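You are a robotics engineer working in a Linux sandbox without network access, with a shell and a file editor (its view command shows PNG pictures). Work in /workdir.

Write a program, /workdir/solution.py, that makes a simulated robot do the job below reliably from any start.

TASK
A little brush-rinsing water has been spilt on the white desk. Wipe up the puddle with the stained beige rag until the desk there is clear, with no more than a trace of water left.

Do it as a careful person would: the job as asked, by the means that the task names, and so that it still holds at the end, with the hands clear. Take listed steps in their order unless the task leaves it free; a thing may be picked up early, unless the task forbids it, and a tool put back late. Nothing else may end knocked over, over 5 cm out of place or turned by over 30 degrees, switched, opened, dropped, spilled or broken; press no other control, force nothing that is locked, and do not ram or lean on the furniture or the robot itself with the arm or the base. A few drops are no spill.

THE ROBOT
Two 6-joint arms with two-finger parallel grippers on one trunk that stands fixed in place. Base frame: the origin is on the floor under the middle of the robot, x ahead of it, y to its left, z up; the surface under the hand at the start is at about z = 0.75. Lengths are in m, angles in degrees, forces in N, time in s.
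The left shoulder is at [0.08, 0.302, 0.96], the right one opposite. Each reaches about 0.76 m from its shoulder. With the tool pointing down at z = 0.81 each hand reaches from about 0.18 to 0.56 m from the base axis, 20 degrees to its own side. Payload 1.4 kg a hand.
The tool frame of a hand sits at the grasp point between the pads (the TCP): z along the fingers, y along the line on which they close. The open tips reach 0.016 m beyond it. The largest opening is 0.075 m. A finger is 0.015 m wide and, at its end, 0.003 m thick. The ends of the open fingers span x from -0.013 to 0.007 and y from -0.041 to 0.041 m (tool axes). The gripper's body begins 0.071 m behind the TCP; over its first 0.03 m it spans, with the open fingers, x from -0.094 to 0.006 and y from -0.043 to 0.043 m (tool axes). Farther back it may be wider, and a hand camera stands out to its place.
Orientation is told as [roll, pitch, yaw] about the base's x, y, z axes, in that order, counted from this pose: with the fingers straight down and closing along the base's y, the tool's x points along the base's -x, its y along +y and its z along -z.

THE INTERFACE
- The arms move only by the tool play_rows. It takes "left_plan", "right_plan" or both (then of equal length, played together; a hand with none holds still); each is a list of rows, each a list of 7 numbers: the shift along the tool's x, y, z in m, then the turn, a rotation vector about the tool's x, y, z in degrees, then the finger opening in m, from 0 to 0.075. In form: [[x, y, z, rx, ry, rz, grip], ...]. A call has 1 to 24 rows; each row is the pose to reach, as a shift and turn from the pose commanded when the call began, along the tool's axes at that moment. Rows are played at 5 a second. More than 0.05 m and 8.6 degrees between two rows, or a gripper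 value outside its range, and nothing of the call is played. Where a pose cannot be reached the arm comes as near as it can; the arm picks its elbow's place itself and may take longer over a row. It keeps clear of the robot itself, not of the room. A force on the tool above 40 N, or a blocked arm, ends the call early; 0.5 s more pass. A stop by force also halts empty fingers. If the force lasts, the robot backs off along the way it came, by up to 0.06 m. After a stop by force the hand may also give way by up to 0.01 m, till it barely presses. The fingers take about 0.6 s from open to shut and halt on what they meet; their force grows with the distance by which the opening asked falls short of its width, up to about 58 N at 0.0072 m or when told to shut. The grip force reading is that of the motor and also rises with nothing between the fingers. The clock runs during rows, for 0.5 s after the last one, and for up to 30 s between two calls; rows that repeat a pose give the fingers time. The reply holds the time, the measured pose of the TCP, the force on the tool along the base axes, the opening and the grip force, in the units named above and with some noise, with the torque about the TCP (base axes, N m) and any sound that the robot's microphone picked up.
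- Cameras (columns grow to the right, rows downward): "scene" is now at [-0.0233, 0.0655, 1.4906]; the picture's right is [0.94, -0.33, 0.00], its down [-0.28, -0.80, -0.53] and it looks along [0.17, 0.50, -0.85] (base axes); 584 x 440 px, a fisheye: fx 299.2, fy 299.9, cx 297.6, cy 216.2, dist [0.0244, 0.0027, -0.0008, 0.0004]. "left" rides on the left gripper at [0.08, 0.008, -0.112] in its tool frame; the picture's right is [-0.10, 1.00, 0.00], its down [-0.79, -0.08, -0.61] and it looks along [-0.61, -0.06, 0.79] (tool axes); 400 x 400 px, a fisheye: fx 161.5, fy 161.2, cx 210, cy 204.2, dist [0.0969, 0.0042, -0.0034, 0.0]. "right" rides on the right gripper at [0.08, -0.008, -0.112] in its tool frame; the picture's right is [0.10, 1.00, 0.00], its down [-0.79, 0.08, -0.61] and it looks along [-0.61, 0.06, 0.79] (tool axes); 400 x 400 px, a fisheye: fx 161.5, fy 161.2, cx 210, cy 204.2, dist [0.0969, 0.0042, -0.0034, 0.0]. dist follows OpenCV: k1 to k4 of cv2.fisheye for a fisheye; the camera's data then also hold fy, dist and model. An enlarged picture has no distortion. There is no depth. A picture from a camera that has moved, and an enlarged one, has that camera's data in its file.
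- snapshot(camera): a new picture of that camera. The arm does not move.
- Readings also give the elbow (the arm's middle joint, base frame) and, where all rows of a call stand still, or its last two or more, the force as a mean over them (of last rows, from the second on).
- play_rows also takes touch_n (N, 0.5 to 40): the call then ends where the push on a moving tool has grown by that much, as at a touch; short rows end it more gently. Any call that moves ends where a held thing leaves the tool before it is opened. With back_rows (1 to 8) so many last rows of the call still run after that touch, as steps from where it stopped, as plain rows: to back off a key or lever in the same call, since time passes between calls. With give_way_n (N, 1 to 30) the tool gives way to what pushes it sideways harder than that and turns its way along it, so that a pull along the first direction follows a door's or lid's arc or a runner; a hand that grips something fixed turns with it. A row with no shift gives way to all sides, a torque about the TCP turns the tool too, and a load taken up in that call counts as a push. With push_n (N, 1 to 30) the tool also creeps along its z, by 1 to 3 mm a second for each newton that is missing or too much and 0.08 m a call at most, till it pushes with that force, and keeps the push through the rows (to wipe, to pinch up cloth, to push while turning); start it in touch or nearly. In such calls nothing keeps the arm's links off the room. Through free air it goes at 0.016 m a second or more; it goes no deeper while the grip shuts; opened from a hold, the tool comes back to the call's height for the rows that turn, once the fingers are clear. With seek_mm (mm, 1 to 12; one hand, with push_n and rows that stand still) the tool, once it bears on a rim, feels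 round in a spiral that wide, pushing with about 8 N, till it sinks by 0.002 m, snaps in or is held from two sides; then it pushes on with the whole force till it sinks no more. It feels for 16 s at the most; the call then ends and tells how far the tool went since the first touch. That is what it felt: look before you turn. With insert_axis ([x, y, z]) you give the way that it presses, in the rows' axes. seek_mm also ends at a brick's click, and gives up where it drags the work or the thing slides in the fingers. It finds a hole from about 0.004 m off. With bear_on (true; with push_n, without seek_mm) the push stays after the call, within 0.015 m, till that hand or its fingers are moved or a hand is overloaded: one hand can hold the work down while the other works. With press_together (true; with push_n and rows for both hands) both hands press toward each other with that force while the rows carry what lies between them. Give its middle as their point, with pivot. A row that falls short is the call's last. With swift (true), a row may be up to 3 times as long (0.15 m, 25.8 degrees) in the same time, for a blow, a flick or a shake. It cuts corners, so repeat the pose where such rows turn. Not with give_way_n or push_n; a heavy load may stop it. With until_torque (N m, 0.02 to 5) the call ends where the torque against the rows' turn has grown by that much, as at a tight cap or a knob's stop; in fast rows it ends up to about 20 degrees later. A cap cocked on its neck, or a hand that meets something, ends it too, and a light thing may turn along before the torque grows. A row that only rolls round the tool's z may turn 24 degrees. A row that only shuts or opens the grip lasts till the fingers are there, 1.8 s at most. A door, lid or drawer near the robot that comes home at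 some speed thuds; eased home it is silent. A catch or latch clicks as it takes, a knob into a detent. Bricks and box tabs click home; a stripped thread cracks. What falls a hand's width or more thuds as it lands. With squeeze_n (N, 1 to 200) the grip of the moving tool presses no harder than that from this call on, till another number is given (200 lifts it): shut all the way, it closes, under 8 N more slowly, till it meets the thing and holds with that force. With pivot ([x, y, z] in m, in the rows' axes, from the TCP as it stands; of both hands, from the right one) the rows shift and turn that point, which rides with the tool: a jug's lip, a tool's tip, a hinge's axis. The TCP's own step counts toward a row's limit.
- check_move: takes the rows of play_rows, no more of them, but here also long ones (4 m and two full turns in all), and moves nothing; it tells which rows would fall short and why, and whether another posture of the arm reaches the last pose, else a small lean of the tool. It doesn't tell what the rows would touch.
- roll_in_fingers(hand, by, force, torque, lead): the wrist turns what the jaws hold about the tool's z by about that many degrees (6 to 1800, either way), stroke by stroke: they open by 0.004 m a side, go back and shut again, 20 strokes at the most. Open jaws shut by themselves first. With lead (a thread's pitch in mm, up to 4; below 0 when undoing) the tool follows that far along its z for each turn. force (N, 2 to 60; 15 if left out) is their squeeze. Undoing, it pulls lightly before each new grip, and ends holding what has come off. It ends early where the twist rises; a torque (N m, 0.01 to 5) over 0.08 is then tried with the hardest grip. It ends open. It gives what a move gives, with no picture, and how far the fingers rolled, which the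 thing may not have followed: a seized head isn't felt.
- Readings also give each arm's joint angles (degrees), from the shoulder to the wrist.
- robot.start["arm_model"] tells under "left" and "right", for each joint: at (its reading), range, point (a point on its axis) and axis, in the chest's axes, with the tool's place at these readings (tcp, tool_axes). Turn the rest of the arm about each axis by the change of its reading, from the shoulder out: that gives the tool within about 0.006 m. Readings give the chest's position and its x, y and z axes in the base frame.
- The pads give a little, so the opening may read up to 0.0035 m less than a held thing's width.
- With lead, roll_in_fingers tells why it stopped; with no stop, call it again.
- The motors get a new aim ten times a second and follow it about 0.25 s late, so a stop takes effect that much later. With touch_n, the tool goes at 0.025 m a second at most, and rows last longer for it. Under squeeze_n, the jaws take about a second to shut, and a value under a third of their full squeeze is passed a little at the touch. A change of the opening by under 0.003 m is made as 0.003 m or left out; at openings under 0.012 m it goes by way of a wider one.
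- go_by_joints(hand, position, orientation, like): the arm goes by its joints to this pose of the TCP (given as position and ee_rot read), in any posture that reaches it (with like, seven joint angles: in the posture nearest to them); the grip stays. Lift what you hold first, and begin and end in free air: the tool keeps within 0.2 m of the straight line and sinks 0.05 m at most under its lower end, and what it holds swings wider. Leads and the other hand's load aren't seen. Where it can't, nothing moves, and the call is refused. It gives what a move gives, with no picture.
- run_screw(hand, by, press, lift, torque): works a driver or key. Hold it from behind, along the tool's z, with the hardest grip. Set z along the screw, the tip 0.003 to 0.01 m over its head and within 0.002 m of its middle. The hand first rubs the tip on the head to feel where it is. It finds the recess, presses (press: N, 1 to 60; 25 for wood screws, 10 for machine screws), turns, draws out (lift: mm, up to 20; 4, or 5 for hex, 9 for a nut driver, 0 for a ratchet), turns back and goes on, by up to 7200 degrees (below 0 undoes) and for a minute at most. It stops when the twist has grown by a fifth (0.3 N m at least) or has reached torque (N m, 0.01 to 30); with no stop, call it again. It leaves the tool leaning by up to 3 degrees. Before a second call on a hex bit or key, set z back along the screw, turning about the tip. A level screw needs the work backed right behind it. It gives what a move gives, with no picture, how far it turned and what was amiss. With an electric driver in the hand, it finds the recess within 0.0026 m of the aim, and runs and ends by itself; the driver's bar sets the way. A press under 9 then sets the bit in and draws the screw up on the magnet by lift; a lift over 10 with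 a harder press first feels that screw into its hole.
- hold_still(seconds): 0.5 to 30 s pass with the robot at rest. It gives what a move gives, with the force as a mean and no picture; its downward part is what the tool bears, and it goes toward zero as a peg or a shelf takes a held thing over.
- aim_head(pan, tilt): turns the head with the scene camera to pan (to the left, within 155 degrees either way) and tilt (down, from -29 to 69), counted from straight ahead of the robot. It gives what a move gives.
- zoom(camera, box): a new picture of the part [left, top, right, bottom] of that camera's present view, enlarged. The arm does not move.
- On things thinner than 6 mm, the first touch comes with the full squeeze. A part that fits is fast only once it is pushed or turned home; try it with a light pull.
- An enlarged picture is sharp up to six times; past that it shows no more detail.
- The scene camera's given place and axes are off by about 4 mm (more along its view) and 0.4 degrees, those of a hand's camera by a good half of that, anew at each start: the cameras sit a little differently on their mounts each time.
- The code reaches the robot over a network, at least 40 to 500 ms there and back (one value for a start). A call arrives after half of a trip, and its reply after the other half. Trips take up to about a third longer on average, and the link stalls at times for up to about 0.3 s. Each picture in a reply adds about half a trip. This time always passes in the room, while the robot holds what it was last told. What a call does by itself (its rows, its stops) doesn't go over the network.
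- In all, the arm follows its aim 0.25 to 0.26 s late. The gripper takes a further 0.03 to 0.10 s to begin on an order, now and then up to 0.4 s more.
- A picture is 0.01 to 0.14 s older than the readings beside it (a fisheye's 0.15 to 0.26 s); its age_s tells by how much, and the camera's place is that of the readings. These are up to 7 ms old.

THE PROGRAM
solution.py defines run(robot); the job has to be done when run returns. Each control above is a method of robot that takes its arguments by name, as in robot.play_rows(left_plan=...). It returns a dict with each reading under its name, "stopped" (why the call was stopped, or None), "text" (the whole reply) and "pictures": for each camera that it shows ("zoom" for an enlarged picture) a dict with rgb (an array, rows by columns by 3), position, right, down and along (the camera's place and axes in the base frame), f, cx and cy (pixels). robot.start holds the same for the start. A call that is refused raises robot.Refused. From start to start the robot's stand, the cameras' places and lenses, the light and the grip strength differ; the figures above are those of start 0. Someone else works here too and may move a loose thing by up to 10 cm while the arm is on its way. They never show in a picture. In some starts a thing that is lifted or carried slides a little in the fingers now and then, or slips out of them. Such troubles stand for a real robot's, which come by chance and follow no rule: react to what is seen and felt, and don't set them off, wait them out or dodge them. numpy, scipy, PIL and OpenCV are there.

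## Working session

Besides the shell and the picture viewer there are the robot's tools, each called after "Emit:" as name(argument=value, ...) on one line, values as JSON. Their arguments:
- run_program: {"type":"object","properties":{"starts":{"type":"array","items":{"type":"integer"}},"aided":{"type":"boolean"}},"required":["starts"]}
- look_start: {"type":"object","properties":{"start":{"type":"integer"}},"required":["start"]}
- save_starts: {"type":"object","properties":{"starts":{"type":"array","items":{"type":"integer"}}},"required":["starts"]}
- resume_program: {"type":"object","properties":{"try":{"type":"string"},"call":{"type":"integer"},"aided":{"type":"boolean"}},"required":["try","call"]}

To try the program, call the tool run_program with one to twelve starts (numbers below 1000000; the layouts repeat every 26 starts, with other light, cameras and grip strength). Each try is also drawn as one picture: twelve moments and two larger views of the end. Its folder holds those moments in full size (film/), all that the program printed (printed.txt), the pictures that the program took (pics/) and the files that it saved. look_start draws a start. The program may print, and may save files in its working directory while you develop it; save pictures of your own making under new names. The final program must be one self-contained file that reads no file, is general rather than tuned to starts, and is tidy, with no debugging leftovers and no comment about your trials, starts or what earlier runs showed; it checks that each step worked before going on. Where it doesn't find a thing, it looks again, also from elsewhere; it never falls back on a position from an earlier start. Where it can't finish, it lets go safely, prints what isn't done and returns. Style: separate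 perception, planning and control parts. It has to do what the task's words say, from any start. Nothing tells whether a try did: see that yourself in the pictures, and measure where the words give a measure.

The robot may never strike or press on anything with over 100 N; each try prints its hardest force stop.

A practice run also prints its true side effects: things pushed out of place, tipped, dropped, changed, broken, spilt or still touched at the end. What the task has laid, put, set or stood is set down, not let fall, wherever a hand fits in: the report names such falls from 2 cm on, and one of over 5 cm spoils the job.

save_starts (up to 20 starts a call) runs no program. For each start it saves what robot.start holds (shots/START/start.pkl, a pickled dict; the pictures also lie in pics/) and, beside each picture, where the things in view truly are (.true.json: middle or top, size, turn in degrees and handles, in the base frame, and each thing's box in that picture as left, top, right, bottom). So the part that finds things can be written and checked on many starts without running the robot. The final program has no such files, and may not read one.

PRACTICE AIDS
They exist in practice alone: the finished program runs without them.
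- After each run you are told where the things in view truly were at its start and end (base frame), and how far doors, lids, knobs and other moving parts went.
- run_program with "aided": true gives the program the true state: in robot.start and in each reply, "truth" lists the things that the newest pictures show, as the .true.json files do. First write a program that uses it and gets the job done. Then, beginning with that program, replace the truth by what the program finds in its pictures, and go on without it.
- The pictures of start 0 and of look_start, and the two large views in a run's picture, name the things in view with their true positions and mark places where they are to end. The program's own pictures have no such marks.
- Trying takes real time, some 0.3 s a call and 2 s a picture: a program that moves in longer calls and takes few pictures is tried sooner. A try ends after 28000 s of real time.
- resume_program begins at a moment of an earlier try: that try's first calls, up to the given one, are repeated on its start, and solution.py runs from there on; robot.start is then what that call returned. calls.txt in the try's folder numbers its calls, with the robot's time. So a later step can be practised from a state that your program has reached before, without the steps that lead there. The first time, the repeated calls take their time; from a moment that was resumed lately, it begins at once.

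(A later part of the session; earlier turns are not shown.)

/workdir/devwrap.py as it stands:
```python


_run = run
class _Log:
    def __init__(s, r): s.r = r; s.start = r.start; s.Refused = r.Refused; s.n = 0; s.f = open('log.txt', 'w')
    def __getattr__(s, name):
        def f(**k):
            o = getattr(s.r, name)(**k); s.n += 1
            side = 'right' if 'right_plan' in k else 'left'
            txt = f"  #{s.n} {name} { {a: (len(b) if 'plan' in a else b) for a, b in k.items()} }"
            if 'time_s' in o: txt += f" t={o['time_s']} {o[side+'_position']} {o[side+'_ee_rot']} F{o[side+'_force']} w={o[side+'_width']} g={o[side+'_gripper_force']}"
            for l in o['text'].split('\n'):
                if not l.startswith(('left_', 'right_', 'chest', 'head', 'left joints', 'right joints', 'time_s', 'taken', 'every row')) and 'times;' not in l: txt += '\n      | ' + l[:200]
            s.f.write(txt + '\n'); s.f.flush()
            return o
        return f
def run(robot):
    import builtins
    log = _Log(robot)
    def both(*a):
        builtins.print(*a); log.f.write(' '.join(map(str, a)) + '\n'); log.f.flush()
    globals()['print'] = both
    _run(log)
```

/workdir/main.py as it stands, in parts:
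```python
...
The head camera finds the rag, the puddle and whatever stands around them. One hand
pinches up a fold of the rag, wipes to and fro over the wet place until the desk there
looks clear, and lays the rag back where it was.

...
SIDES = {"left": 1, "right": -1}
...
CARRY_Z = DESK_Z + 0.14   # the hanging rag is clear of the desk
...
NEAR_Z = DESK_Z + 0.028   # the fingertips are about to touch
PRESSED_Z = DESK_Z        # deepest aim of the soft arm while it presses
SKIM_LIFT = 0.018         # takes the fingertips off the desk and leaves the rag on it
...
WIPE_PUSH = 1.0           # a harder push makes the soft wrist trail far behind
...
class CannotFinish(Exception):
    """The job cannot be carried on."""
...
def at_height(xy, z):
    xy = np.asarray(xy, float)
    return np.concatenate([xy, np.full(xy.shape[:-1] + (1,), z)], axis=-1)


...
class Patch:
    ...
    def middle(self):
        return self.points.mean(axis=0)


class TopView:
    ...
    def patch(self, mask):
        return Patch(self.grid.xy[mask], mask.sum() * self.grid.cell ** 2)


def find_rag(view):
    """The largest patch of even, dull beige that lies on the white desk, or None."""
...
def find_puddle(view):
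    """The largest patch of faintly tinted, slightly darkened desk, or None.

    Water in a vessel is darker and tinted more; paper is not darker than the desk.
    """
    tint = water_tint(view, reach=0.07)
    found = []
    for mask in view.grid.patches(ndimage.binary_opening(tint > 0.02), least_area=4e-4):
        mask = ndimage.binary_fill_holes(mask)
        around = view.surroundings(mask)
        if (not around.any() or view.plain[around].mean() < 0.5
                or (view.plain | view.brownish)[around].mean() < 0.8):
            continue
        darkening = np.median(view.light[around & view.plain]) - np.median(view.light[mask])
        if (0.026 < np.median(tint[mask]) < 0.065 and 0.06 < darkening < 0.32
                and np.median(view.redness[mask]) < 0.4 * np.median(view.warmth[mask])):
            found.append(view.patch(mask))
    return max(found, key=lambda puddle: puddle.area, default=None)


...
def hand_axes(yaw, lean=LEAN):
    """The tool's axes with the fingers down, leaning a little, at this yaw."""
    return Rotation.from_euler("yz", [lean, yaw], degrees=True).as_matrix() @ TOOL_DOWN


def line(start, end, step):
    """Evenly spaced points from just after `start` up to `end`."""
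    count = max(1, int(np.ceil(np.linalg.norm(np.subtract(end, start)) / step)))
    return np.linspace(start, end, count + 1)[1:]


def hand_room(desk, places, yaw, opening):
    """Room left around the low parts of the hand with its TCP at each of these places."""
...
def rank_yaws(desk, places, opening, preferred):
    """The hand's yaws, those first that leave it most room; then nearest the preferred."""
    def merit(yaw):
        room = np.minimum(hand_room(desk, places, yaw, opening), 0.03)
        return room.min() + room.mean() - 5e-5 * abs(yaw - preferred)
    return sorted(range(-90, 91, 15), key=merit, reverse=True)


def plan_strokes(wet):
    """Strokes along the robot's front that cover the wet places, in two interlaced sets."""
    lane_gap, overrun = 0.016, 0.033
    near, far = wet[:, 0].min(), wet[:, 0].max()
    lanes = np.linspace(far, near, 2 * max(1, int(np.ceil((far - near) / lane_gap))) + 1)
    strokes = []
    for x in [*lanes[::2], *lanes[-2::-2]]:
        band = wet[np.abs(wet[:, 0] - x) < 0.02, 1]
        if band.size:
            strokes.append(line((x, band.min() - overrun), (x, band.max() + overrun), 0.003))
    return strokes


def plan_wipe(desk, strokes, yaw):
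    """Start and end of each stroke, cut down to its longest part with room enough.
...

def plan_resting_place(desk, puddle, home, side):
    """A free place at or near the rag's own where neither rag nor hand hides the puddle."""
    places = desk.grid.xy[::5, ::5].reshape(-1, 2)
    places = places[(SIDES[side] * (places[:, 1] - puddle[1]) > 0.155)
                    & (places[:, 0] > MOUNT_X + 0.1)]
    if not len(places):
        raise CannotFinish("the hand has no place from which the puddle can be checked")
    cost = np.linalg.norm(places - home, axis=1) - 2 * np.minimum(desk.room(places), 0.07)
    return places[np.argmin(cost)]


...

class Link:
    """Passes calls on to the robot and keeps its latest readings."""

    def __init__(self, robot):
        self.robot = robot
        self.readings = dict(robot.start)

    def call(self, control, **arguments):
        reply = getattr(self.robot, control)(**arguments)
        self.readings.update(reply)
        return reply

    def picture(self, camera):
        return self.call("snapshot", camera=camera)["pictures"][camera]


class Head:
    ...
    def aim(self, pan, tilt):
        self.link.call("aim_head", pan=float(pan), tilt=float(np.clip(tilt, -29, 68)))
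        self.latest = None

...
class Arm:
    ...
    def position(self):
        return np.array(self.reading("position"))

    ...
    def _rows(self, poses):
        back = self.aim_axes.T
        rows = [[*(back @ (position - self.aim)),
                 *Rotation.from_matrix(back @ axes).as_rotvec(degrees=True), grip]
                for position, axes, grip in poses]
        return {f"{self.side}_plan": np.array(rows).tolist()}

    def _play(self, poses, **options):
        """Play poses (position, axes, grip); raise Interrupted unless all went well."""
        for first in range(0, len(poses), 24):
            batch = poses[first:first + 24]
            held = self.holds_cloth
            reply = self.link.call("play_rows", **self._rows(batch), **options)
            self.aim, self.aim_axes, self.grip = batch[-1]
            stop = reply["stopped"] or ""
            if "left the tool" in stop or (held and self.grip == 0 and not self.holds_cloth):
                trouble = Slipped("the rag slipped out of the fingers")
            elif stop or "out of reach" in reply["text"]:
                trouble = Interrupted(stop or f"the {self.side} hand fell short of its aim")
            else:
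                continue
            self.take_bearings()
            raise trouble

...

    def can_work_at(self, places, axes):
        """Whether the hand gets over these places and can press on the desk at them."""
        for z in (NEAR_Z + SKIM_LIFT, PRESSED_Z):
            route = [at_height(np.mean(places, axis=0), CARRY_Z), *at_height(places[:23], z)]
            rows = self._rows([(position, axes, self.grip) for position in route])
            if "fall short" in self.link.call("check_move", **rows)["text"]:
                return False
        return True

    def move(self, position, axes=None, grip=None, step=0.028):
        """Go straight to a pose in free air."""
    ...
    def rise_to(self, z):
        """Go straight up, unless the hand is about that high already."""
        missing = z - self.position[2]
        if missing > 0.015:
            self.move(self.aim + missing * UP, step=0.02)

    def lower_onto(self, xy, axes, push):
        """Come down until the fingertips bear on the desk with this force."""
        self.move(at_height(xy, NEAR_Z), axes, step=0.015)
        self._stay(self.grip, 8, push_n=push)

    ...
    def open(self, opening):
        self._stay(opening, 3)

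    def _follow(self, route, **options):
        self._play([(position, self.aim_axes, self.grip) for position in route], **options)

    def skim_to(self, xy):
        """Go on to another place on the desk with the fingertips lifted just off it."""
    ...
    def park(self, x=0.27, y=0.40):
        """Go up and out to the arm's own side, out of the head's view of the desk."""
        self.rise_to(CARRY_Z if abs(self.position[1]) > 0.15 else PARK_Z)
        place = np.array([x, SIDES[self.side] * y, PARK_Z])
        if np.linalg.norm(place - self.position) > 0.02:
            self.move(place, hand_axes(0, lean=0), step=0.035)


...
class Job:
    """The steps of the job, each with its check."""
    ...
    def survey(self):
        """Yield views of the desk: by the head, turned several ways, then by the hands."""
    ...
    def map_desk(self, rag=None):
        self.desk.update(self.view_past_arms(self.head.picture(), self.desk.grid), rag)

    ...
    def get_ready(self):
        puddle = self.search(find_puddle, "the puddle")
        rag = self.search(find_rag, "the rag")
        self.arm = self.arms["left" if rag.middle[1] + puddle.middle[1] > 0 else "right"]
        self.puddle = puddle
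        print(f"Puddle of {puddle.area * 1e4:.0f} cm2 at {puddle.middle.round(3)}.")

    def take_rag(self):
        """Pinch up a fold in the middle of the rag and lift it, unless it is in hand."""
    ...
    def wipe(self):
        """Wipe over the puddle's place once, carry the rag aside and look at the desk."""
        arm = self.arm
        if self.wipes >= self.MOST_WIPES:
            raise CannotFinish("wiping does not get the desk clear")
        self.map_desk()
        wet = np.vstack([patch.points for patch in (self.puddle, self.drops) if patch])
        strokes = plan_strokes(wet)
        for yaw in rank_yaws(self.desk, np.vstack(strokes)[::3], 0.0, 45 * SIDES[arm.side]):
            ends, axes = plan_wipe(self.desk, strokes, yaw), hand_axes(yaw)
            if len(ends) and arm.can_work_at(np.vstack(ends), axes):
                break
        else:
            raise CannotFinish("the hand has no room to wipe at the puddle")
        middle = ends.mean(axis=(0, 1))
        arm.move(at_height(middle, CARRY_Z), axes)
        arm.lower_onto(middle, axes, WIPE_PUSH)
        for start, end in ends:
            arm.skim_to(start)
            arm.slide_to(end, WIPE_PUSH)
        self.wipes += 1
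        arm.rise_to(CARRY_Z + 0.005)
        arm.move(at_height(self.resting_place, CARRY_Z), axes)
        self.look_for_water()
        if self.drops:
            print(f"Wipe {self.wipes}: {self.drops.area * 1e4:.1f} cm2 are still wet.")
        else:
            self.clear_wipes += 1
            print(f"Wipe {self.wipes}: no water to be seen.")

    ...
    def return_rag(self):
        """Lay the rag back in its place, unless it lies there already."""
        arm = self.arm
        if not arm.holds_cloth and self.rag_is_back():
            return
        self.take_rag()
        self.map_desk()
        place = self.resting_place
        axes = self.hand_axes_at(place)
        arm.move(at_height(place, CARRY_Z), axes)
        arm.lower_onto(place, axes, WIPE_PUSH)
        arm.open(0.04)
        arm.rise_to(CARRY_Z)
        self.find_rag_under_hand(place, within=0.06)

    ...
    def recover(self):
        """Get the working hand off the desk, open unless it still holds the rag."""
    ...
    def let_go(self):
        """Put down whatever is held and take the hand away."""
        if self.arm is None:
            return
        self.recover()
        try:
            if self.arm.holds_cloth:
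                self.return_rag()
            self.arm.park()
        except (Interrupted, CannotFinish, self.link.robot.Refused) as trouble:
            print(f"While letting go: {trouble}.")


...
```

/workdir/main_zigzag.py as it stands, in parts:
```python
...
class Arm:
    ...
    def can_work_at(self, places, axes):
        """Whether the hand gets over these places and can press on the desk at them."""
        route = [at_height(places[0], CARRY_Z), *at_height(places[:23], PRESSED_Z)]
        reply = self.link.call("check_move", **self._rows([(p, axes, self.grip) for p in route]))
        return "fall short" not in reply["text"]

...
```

```bash
cd /workdir && python - <<'EOF'
s=open('main.py').read()
def rep(a,b):
    global s
    assert s.count(a)==1,(s.count(a),a)
    s=s.replace(a,b)
rep('''pinches up a fold of the rag, wipes to and fro over the wet place until the desk there
looks clear, and lays the rag back where it was.''','''pinches up a fold of the rag, draws it over the wet place stroke by stroke until the desk
there looks clear, and lays the rag back where it was.''')
rep("(0.026 < np.median(tint[mask])","(0.024 < np.median(tint[mask])")
rep('''class Link:
    """Passes''','''def batches(poses):
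    """Split poses into as many as one call takes."""
    return [poses[first:first + 24] for first in range(0, len(poses), 24)]


class Link:
    """Passes''')
rep('''        for first in range(0, len(poses), 24):
            batch = poses[first:first + 24]
            held''','''        for batch in batches(poses):
            held''')
rep('''        for z in (NEAR_Z + SKIM_LIFT, PRESSED_Z):
            route = [at_height(np.mean(places, axis=0), CARRY_Z), *at_height(places[:23], z)]
            rows = self._rows([(position, axes, self.grip) for position in route])
            if "fall short" in self.link.call("check_move", **rows)["text"]:
                return False
        return True
''','''        route = [at_height(np.mean(places, axis=0), CARRY_Z),
                 *at_height(places, NEAR_Z + SKIM_LIFT), *at_height(places, PRESSED_Z)]
        return not any("fall short" in self.link.call("check_move", **self._rows(batch))["text"]
                       for batch in batches([(p, axes, self.grip) for p in route]))
''')
rep("arm.can_work_at(np.vstack(ends), axes)","arm.can_work_at([*ends[:, 0], *ends[:, 1]], axes)")
rep('''    def _follow(self, route, **options):
        self._play([(position, self.aim_axes, self.grip) for position in route], **options)

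''','''    def lay_down(self, xy, axes):
        """Lower the rag onto the desk, let go of it and lift the hand off."""
        self.lower_onto(xy, axes, WIPE_PUSH)
        self.open(0.04)
        self.rise_to(CARRY_Z)

''')
rep('''    def can_work_at(self''','''    def _follow(self, route, **options):
        self._play([(position, self.aim_axes, self.grip) for position in route], **options)

    def can_work_at(self''')
rep('''        arm.lower_onto(place, axes, WIPE_PUSH)
        arm.open(0.04)
        arm.rise_to(CARRY_Z)
        self.find''','''        arm.lay_down(place, axes)
        self.find''')
rep('''        """Put down whatever is held and take the hand away."""
        if self.arm is None:
            return
        self.recover()
        try:
            if self.arm.holds_cloth:
                self.return_rag()
            self.arm.park()
        except (Interrupted, CannotFinish, self.link.robot.Refused) as trouble:
            print(f"While letting go: {trouble}.")
''','''        """Lay a held rag back, or failing that where the hand is, and take the hand away."""
        arm = self.arm
        if arm is None:
            return
        troubles = (Interrupted, CannotFinish, self.link.robot.Refused)
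        with suppress(*troubles):
            self.recover()
            if arm.holds_cloth:
                self.return_rag()
        with suppress(*troubles):
            if arm.holds_cloth:
                arm.lay_down(arm.position[:2], arm.axes)
        with suppress(*troubles):
            arm.park()
        if arm.holds_cloth:
            print("The rag could not be laid down and is still in the hand.")
''')
open('main.py','w').write(s)
EOF
python t7.py | head -8; python -m pyflakes main.py 2>/dev/null; awk 'length>100' main.py; sed -n '/^# Control/,$p' main.py
```

```text
29 left rag [-0.011  0.001] pud [ 0.14  -0.102]
200 right rag [-0.002  0.03 ] pud [ 0.378 -0.571]
208 left rag [-0.001 -0.003] pud [ 0.203 -0.146]
{(np.float64(0.409), np.float64(0.284)), (np.float64(0.359), np.float64(0.284)), (np.float64(0.359), np.float64(0.234))}
warm50 warm90 hue tint dark ratio plain area
scene 92
[ 0.286  0.367  0.365  0.029  0.11   0.614  0.951 19.96 ]
[ 0.35   0.449  0.41   0.04   0.174  0.771  1.    24.68 ]
# Control
# --------------------------------------------------------------------------------------

def batches(poses):
    """Split poses into as many as one call takes."""
    return [poses[first:first + 24] for first in range(0, len(poses), 24)]


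class Link:
    """Passes calls on to the robot and keeps its latest readings."""

    def __init__(self, robot):
        self.robot = robot
        self.readings = dict(robot.start)

    def call(self, control, **arguments):
        reply = getattr(self.robot, control)(**arguments)
        self.readings.update(reply)
        return reply

    def picture(self, camera):
        return self.call("snapshot", camera=camera)["pictures"][camera]


class Head:
    """The scene camera."""

    def __init__(self, link):
        self.link = link
        self.latest = None

    def aim(self, pan, tilt):
        self.link.call("aim_head", pan=float(pan), tilt=float(np.clip(tilt, -29, 68)))
        self.latest = None

    def picture(self):
        self.latest = self.link.picture("scene")
        return self.latest

    def close_up(self, xy, half):
        """An enlarged picture of a square of the desk; the head turns to it if need be."""
        view = self.latest or self.picture()
        sight = at_height(xy, DESK_Z) - view["position"]
        if sight @ view["along"] < np.cos(np.radians(25)) * np.linalg.norm(sight):
            self.aim(np.degrees(np.arctan2(xy[1], xy[0])),
                     np.degrees(np.arctan2(-sight[2], np.hypot(*sight[:2]))))
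            view = self.picture()
        edges = xy + half * np.array([[1, 0], [-1, 0], [0, 1], [0, -1]])
        cols, rows = project(view, at_height(edges, DESK_Z))
        height, width = view["rgb"].shape[:2]
        box = np.clip([cols.min(), rows.min(), cols.max(), rows.max()],
                      0, [width, height, width, height])
        reply = self.link.call("zoom", camera="scene", box=[int(edge) for edge in box])
        return reply["pictures"]["zoom"]


class Arm:
    """One arm, moved by poses in the base frame.

    Rows count from the commanded pose, which is tracked in `aim` and `aim_axes`. In free
    air it is set anew from the readings; in touch with the desk the soft arm is bent, so
    there it is carried on from call to call.
    """

    def __init__(self, link, side):
        self.link, self.side = link, side
        self.grip = OPEN
        self.take_bearings()

    def reading(self, name):
        return self.link.readings[f"{self.side}_{name}"]

    @property
    def position(self):
        return np.array(self.reading("position"))

    @property
    def axes(self):
        turn = Rotation.from_euler("xyz", self.reading("ee_rot"), degrees=True)
        return turn.as_matrix() @ TOOL_DOWN

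    @property
    def holds_cloth(self):
        return self.grip == 0 and FOLD_WIDTH < self.reading("width") < 0.03

    def outline(self):
        """Balls (centre, radius) that cover the forearm, the hand and a hanging rag."""
        tcp, axes = self.position, self.axes
        wrist = tcp + axes @ [-0.045, 0, -0.22]
        balls = [(tcp + axes @ [0.08, 0, -0.112], 0.04)]
        balls += [(p, 0.07) for p in np.linspace(tcp - 0.08 * UP, tcp, 3)]
        balls += [(p, 0.09) for p in np.linspace(tcp + axes @ [-0.045, 0, -0.08], wrist, 4)]
        return balls + [(p, 0.07) for p in np.linspace(wrist, self.reading("elbow"), 8)]

    def take_bearings(self):
        self.aim, self.aim_axes = self.position, self.axes

    def _rows(self, poses):
        back = self.aim_axes.T
        rows = [[*(back @ (position - self.aim)),
                 *Rotation.from_matrix(back @ axes).as_rotvec(degrees=True), grip]
                for position, axes, grip in poses]
        return {f"{self.side}_plan": np.array(rows).tolist()}

    def _play(self, poses, **options):
        """Play poses (position, axes, grip); raise Interrupted unless all went well."""
        for batch in batches(poses):
            held = self.holds_cloth
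            reply = self.link.call("play_rows", **self._rows(batch), **options)
            self.aim, self.aim_axes, self.grip = batch[-1]
            stop = reply["stopped"] or ""
            if "left the tool" in stop or (held and self.grip == 0 and not self.holds_cloth):
                trouble = Slipped("the rag slipped out of the fingers")
            elif stop or "out of reach" in reply["text"]:
                trouble = Interrupted(stop or f"the {self.side} hand fell short of its aim")
            else:
                continue
            self.take_bearings()
            raise trouble

    def _stay(self, grip, rows, **options):
        self._play([(self.aim, self.aim_axes, grip)] * rows, **options)

    def _follow(self, route, **options):
        self._play([(position, self.aim_axes, self.grip) for position in route], **options)

    def can_work_at(self, places, axes):
        """Whether the hand gets over these places and can press on the desk at them."""
        route = [at_height(np.mean(places, axis=0), CARRY_Z),
                 *at_height(places, NEAR_Z + SKIM_LIFT), *at_height(places, PRESSED_Z)]
        return not any("fall short" in self.link.call("check_move", **self._rows(batch))["text"]
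                       for batch in batches([(p, axes, self.grip) for p in route]))

    def move(self, position, axes=None, grip=None, step=0.028):
        """Go straight to a pose in free air."""
        axes = self.aim_axes if axes is None else axes
        grip = self.grip if grip is None else grip
        turn = Rotation.from_matrix(self.aim_axes.T @ axes).as_rotvec()
        count = 1 + int(max(np.linalg.norm(position - self.aim) / step,
                            np.degrees(np.linalg.norm(turn)) / 7))
        self._play([(self.aim + share * (position - self.aim),
                     self.aim_axes @ Rotation.from_rotvec(share * turn).as_matrix(), grip)
                    for share in np.arange(1, count + 1) / count])
        self.take_bearings()

    def rise_to(self, z):
        """Go straight up, unless the hand is about that high already."""
        missing = z - self.position[2]
        if missing > 0.015:
            self.move(self.aim + missing * UP, step=0.02)

    def lower_onto(self, xy, axes, push):
        """Come down until the fingertips bear on the desk with this force."""
        self.move(at_height(xy, NEAR_Z), axes, step=0.015)
        self._stay(self.grip, 8, push_n=push)

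    def pinch(self, push):
        """Shut the fingers slowly while they bear on the desk, so that they gather a fold."""
        for grip in np.arange(self.grip - 0.008, 0.018, -0.008):
            with suppress(Slipped):  # loose folds shift about until they are caught
                self._stay(grip, 2, push_n=push)
        self._stay(0.0, 3, squeeze_n=SQUEEZE)

    def open(self, opening):
        self._stay(opening, 3)

    def lay_down(self, xy, axes):
        """Lower the rag onto the desk, let go of it and lift the hand off."""
        self.lower_onto(xy, axes, WIPE_PUSH)
        self.open(0.04)
        self.rise_to(CARRY_Z)

    def skim_to(self, xy):
        """Go on to another place on the desk with the fingertips lifted just off it."""
        start, end = self.aim, at_height(xy, self.aim[2])
        lift = SKIM_LIFT * UP
        self._follow([start + lift, start + lift, *line(start + lift, end + lift, 0.018),
                      end + lift / 4])

    def slide_to(self, xy, push):
        """Go along the desk, bearing on it with this force."""
        start, end = self.aim, at_height(xy, self.aim[2])
        self._follow([start, start, *line(start, end, 0.015)], push_n=push)

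    def park(self, x=0.27, y=0.40):
        """Go up and out to the arm's own side, out of the head's view of the desk."""
        self.rise_to(CARRY_Z if abs(self.position[1]) > 0.15 else PARK_Z)
        place = np.array([x, SIDES[self.side] * y, PARK_Z])
        if np.linalg.norm(place - self.position) > 0.02:
            self.move(place, hand_axes(0, lean=0), step=0.035)


# --------------------------------------------------------------------------------------
# The job
# --------------------------------------------------------------------------------------

class Job:
    """The steps of the job, each with its check."""

    CLEAR_WIPES = 2   # a damp film is too faint to see, so a clear desk is wiped once more
    MOST_WIPES = 8
    MOST_TRIES = 14

    def __init__(self, robot):
        self.link = Link(robot)
        self.head = Head(self.link)
        self.arms = {side: Arm(self.link, side) for side in SIDES}
        self.desk = DeskMap()
        self.arm = None        # the arm that does the work
        self.puddle = None
        self.drops = None      # the water that the latest look showed
        self.home = None       # where the rag lay when it was first taken
        self.wipes = 0
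        self.clear_wipes = 0

    @property
    def desk_is_clear(self):
        return self.clear_wipes >= self.CLEAR_WIPES

    @property
    def resting_place(self):
        return plan_resting_place(self.desk, self.puddle.middle, self.home, self.arm.side)

    def do(self):
        for _ in range(self.MOST_TRIES):
            try:
                if self.puddle is None:
                    self.get_ready()
                while not self.desk_is_clear:
                    self.take_rag()
                    self.wipe()
                self.return_rag()
                self.check_result()
                return
            except Interrupted as trouble:
                print(f"Trying again: {trouble}.")
                self.recover()
        raise CannotFinish("too many steps went wrong")

    # Looking

    def survey(self):
        """Yield views of the desk: by the head, turned several ways, then by the hands."""
        for turn, (pan, tilt) in enumerate([(15, 66), (45, 58), (-30, 60)]):
            for arm in self.arms.values():
                arm.park(*[(0.27, 0.40), (0.22, 0.50), (0.36, 0.34)][turn])
            if turn or self.head.latest is None:
                self.head.aim(pan, tilt)
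            yield TopView(self.head.picture(), self.desk.grid)
        for arm in self.arms.values():
            arm.park(0.30, 0.16)
            picture = self.link.picture(arm.side)
            arm.park()
            yield TopView(picture, self.desk.grid)

    def view_past_arms(self, picture, grid):
        return TopView(picture, grid, [b for arm in self.arms.values() for b in arm.outline()])

    def close_view(self, xy, half):
        return self.view_past_arms(self.head.close_up(xy, half), Grid.around(xy, half, 0.001))

    def search(self, finder, name):
        """Look for a thing until a close look confirms it."""
        for view in self.survey():
            glimpse = finder(view)
            found = glimpse and finder(self.close_view(glimpse.middle, 0.13))
            if found:
                return found
        raise CannotFinish(f"{name} was not found")

    def map_desk(self, rag=None):
        self.desk.update(self.view_past_arms(self.head.picture(), self.desk.grid), rag)

    def look_for_water(self):
        """Note what water is left where the puddle was, and around it."""
        middle = self.puddle.middle
        radius = np.linalg.norm(self.puddle.points - middle, axis=1).max()
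        view = self.close_view(middle, radius + 0.08)
        if view.grid.lookup(view.plain, self.puddle.points).mean() < 0.9:
            raise Interrupted("the puddle's place was not in plain view")
        near = np.linalg.norm(view.grid.xy - middle, axis=-1) < radius + 0.06
        self.drops = find_drops(view, near & view.plain & (self.desk.room(view.grid.xy) > 0.01))
        if self.drops:
            self.clear_wipes = 0

    # Acting

    def get_ready(self):
        puddle = self.search(find_puddle, "the puddle")
        rag = self.search(find_rag, "the rag")
        self.arm = self.arms["left" if rag.middle[1] + puddle.middle[1] > 0 else "right"]
        self.puddle = puddle
        print(f"Puddle of {puddle.area * 1e4:.0f} cm2 at {puddle.middle.round(3)}.")

    def take_rag(self):
        """Pinch up a fold in the middle of the rag and lift it, unless it is in hand."""
        arm = self.arm
        if arm.holds_cloth:
            return
        rag = self.search(find_rag, "the rag")
        self.map_desk(rag)
        place = rag.middle
        axes = self.hand_axes_at(place)
        arm.move(at_height(place, CARRY_Z), axes, OPEN)
        self.find_rag_under_hand(place, within=0.05)
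        arm.move(at_height(place, LOOK_Z), axes, step=0.02)
        place = self.find_rag_under_hand(place, within=0.035)
        if self.home is None:
            self.home = rag.middle
        arm.lower_onto(place, axes, PINCH_PUSH)
        arm.pinch(PINCH_PUSH)
        if not arm.holds_cloth:
            raise Interrupted("the fingers caught no fold of the rag")
        arm.rise_to(CARRY_Z + 0.02)
        print(f"Rag taken at {place.round(3)}.")

    def hand_axes_at(self, place):
        """The roomiest way of turning the open hand in which it reaches this place."""
        for yaw in rank_yaws(self.desk, [place], OPEN, preferred=30 * SIDES[self.arm.side]):
            if self.arm.can_work_at([place], hand_axes(yaw)):
                return hand_axes(yaw)
        raise CannotFinish(f"the hand does not reach the desk at {place.round(3)}")

    def find_rag_under_hand(self, place, within):
        """The rag's middle as the hand's camera sees it; it has to be near this place."""
        rag = find_rag(TopView(self.link.picture(self.arm.side), Grid.around(place, 0.17, 0.002)))
        if rag is None or np.linalg.norm(rag.middle - place) > within:
            raise Interrupted("the rag is no longer under the hand")
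        return rag.middle

    def wipe(self):
        """Wipe over the puddle's place once, carry the rag aside and look at the desk."""
        arm = self.arm
        if self.wipes >= self.MOST_WIPES:
            raise CannotFinish("wiping does not get the desk clear")
        self.map_desk()
        wet = np.vstack([patch.points for patch in (self.puddle, self.drops) if patch])
        strokes = plan_strokes(wet)
        for yaw in rank_yaws(self.desk, np.vstack(strokes)[::3], 0.0, 45 * SIDES[arm.side]):
            ends, axes = plan_wipe(self.desk, strokes, yaw), hand_axes(yaw)
            if len(ends) and arm.can_work_at([*ends[:, 0], *ends[:, 1]], axes):
                break
        else:
            raise CannotFinish("the hand has no room to wipe at the puddle")
        middle = ends.mean(axis=(0, 1))
        arm.move(at_height(middle, CARRY_Z), axes)
        arm.lower_onto(middle, axes, WIPE_PUSH)
        for start, end in ends:
            arm.skim_to(start)
            arm.slide_to(end, WIPE_PUSH)
        self.wipes += 1
        arm.rise_to(CARRY_Z + 0.005)
        arm.move(at_height(self.resting_place, CARRY_Z), axes)
        self.look_for_water()
        if self.drops:
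            print(f"Wipe {self.wipes}: {self.drops.area * 1e4:.1f} cm2 are still wet.")
        else:
            self.clear_wipes += 1
            print(f"Wipe {self.wipes}: no water to be seen.")

    def rag_is_back(self):
        rag = self.search(find_rag, "the rag")
        return np.linalg.norm(rag.middle - self.resting_place) < 0.05

    def return_rag(self):
        """Lay the rag back in its place, unless it lies there already."""
        arm = self.arm
        if not arm.holds_cloth and self.rag_is_back():
            return
        self.take_rag()
        self.map_desk()
        place = self.resting_place
        axes = self.hand_axes_at(place)
        arm.move(at_height(place, CARRY_Z), axes)
        arm.lay_down(place, axes)
        self.find_rag_under_hand(place, within=0.06)

    def check_result(self):
        """With both hands parked, see that the rag is back and the desk is clear."""
        if not self.rag_is_back():
            raise Interrupted("the rag does not lie in its place")
        self.look_for_water()
        if self.drops:
            raise Interrupted("there is still water on the desk")

    def recover(self):
        """Get the working hand off the desk, open unless it still holds the rag."""
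        if self.arm is None:
            return
        try:
            self.arm.rise_to(CARRY_Z)
            if not self.arm.holds_cloth:
                self.arm.open(OPEN)
        except Interrupted as trouble:
            print(f"While backing off: {trouble}.")

    def let_go(self):
        """Lay a held rag back, or failing that where the hand is, and take the hand away."""
        arm = self.arm
        if arm is None:
            return
        troubles = (Interrupted, CannotFinish, self.link.robot.Refused)
        with suppress(*troubles):
            self.recover()
            if arm.holds_cloth:
                self.return_rag()
        with suppress(*troubles):
            if arm.holds_cloth:
                arm.lay_down(arm.position[:2], arm.axes)
        with suppress(*troubles):
            arm.park()
        if arm.holds_cloth:
            print("The rag could not be laid down and is still in the hand.")


def run(robot):
    job = Job(robot)
    try:
        job.do()
    except (CannotFinish, robot.Refused) as reason:
        job.let_go()
        undone = "the rag is not back in its place" if job.desk_is_clear else "the desk is not dry"
        print(f"Not done, {undone}: {reason}.")
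    else:
        print("Done: the desk is clear and the rag lies back in its place.")
```

```bash
cd /workdir && python - <<'EOF'
s=open('main.py').read()
def rep(a,b):
    global s
    assert s.count(a)==1,(s.count(a),a)
    s=s.replace(a,b)
rep('''        for turn, (pan, tilt) in enumerate([(15, 66), (45, 58), (-30, 60)]):
            for arm in self.arms.values():
                arm.park(*[(0.27, 0.40), (0.22, 0.50), (0.36, 0.34)][turn])
            if turn or self.head.latest is None:
                self.head.aim(pan, tilt)
''','''        for turn, (gaze, parking) in enumerate(self.OUTLOOKS):
            for arm in self.arms.values():
                arm.park(*parking)
            if turn or self.head.latest is None:
                self.head.aim(*gaze)
''')
rep('''    MOST_TRIES = 14
''','''    MOST_TRIES = 14
    OUTLOOKS = [      # pan and tilt of the head; how far ahead and aside the hands wait
        ((15, 66), (0.27, 0.40)),
        ((45, 58), (0.22, 0.50)),
        ((-30, 60), (0.36, 0.34)),
    ]
''')
open('main.py','w').write(s)
EOF
cat > tail4.py <<'EOF'
def run(robot):
    log=_Log(robot); job=Job(log)
    for v in job.survey():
        r,p=find_rag(v),find_puddle(v)
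        print('view',r and r.middle.round(3),p and p.middle.round(3))
    job.get_ready(); job.take_rag()
    def fail(): raise CannotFinish('test')
    job.return_rag=fail
    job.let_go()
    print(job.arm.position, job.arm.holds_cloth)
EOF
cat main.py devwrap.py tail4.py > solution.py; head -5 runs/019_start27/calls.txt | cut -c1-150
```

```text
1 1.2 s play_rows
2 2.6 s play_rows
3 5.5 s play_rows
4 7.1 s aim_head
5 7.2 s snapshot
```

Emit:
resume_program(try="019_start27", call=1)

```text
start 27: the program ran to its end; ended at 64 s after 47 calls; force stops 0; side effects: rag was laid on the spill, not wiped over it; picture: runs/024_start27/film.png
truly, at the start (base frame, m): stained rag middle [0.359, 0.234, 0.757], its own corners [[0.423, 0.179, 0.753], [0.352, 0.149, 0.751], [0.266, 0.263, 0.751], [0.362, 0.272, 0.751]], 71% lying open; yellow jar cap middle [0.384, 0.396, 0.789], turned -90.0 degrees; yellow paint jar middle [0.384, 0.396, 0.771], turned -90.0 degrees; black jar cap middle [0.386, 0.472, 0.789], turned -90.0 degrees; rinsing cup middle [0.396, -0.013, 0.793], turned 180.0 degrees; red jar cap middle [0.447, 0.416, 0.789], turned -90.0 degrees; black paint jar middle [0.386, 0.472, 0.771], turned -90.0 degrees; red paint jar middle [0.447, 0.416, 0.771], turned -90.0 degrees; wax dauber middle [0.392, -0.092, 0.785], turned 180.0 degrees; yellow paint brush middle [0.384, -0.169, 0.837], turned -178.0 degrees; red paint brush middle [0.385, -0.182, 0.838], turned 179.0 degrees; green jar cap middle [0.51, 0.428, 0.789], turned -90.0 degrees; brush pot middle [0.405, -0.175, 0.8], turned 180.0 degrees; green paint jar middle [0.51, 0.428, 0.771], turned -90.0 degrees; white paint jar middle [0.574, 0.362, 0.771], turned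 -90.0 degrees; open wax tin middle [0.49, -0.145, 0.76], turned 180.0 degrees
truly, at the end (base frame, m): stained rag middle [0.352, 0.226, 0.759], its own corners [[0.381, 0.176, 0.753], [0.308, 0.176, 0.751], [0.276, 0.248, 0.751], [0.378, 0.249, 0.751]], 51% lying open; yellow jar cap middle [0.384, 0.396, 0.789], turned -90.0 degrees; black jar cap middle [0.386, 0.472, 0.789], turned -90.0 degrees; yellow paint jar middle [0.384, 0.396, 0.771], turned -90.0 degrees; black paint jar middle [0.386, 0.472, 0.771], turned -90.0 degrees; red jar cap middle [0.447, 0.416, 0.789], turned -90.0 degrees; red paint brush middle [0.385, -0.182, 0.838], turned 179.0 degrees; red paint jar middle [0.447, 0.416, 0.771], turned -90.0 degrees; yellow paint brush middle [0.384, -0.169, 0.837], turned -178.0 degrees; kitchen scale tare button middle [0.404, -0.555, 0.769], slid to -0.0 (shut 0.0, open 0.002); green jar cap middle [0.51, 0.428, 0.789], turned -90.0 degrees; brush pot middle [0.405, -0.175, 0.8], turned 180.0 degrees; green paint jar middle [0.51, 0.428, 0.771], turned -90.0 degrees; kitchen scale middle [0.49, -0.5, 0.759], turned -90.0 degrees; brown sneaker middle [0.529, -0.285, 0.801], turned -176.0 degrees; white paint jar middle [0.574, 0.362, 0.771], turned -90.0 degrees
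truly, parts that move: kitchen scale tare button slides from 0 (shut) to 2 (open) mm: -0 at the start, -0 to -0 on the way, -0 at the end; right desk drawer slides from 0 (shut) to 220 (open) mm: 0 at the start, 0 to 0 on the way, 0 at the end
view [0.354 0.236] [0.257 0.069]
view [0.355 0.237] [0.257 0.069]
view [0.353 0.236] [0.256 0.07 ]
view [0.35  0.219] [0.249 0.053]
view [0.361 0.271] [0.264 0.084]
Puddle of 24 cm2 at [0.255 0.069].
Rag taken at [0.35  0.229].
[0.2695 0.3985 0.9801] False
```

```bash
cd /workdir && python - <<'EOF'
s=open('main.py').read()
def rep(a,b):
    global s
    assert s.count(a)==1,(s.count(a),a)
    s=s.replace(a,b)
rep('''        route = [at_height(np.mean(places, axis=0), CARRY_Z),
''','''        route = [at_height(places[0], CARRY_Z),
''')
rep('''        """Whether the hand gets over these places and can press on the desk at them."""''',
    '''        """Whether the hand can come down at the first place and work on the desk at all of them."""''')
rep('''        self.map_desk()
        wet = np.vstack([patch.points for patch in (self.puddle, self.drops) if patch])
        strokes = plan_strokes(wet)
        for yaw in rank_yaws(self.desk, np.vstack(strokes)[::3], 0.0, 45 * SIDES[arm.side]):
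            ends, axes = plan_wipe(self.desk, strokes, yaw), hand_axes(yaw)
            if len(ends) and arm.can_work_at([*ends[:, 0], *ends[:, 1]], axes):
                break
        else:
            raise CannotFinish("the hand has no room to wipe at the puddle")
        middle = ends.mean(axis=(0, 1))
        arm.move(at_height(middle, CARRY_Z), axes)
        arm.lower_onto(middle, axes, WIPE_PUSH)
        for start, end in ends:
''','''        self.map_desk()
        landing, strokes, axes = self.way_to_wipe()
        arm.move(at_height(landing, CARRY_Z), axes)
        arm.lower_onto(landing, axes, WIPE_PUSH)
        for start, end in strokes:
''')
rep('''    def wipe(self):
''','''    def way_to_wipe(self):
        """A landing place beside the water, the strokes, and the hand's axes for them."""
        wet = np.vstack([patch.points for patch in (self.puddle, self.drops) if patch])
        lanes = plan_lanes(wet)
        for yaw in rank_yaws(self.desk, np.vstack(lanes)[::3], 0.0, 45 * SIDES[self.arm.side]):
            strokes = plan_strokes(self.desk, lanes, yaw)
            if strokes:
                starts, ends = zip(*strokes)
                landing = np.mean(ends, axis=0)
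                if self.arm.can_work_at([landing, *ends, *starts], hand_axes(yaw)):
                    return landing, strokes, hand_axes(yaw)
        raise CannotFinish("the hand has no room to wipe at the puddle")

    def wipe(self):
''')
a=s.index('def plan_strokes(wet):'); b=s.index('def plan_resting_place')
s=s[:a]+'''def plan_lanes(wet):
    """Lines along the robot's front that cover the wet places, in two interlaced sets."""
    gap, overrun = 0.016, 0.033
    near, far = wet[:, 0].min(), wet[:, 0].max()
    depths = np.linspace(far, near, 2 * max(1, int(np.ceil((far - near) / gap))) + 1)
    lanes = []
    for x in [*depths[::2], *depths[-2::-2]]:
        band = wet[np.abs(wet[:, 0] - x) < 0.02, 1]
        if band.size:
            lanes.append(line((x, band.min() - overrun), (x, band.max() + overrun), 0.003))
    return lanes


def plan_strokes(desk, lanes, yaw):
    """Strokes (start, end) along the longest part of each lane that has room for the hand.

    They run so that the fingertips trail the wrist: pushed ahead of it, they may dig in.
    """
    strokes = []
    for lane in lanes:
        parts, count = ndimage.label(hand_room(desk, lane, yaw, 0.0) > 0.01)
        if count:
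            free = lane[parts == np.argmax(np.bincount(parts)[1:]) + 1]
            strokes.append((free[0], free[-1]) if yaw >= 0 else (free[-1], free[0]))
    return strokes


'''+s[b:]
open('main.py','w').write(s)
EOF
awk 'length>100' main.py; python -c "import main" && cp main.py solution.py; grep -n -i "start \|trial\|debug\|earlier\|open(" solution.py
```

```text
510:    def open(self, opening):
516:        self.open(0.04)
523:        self._follow([start + lift, start + lift, *line(start + lift, end + lift, 0.018),
749:                self.arm.open(OPEN)
```

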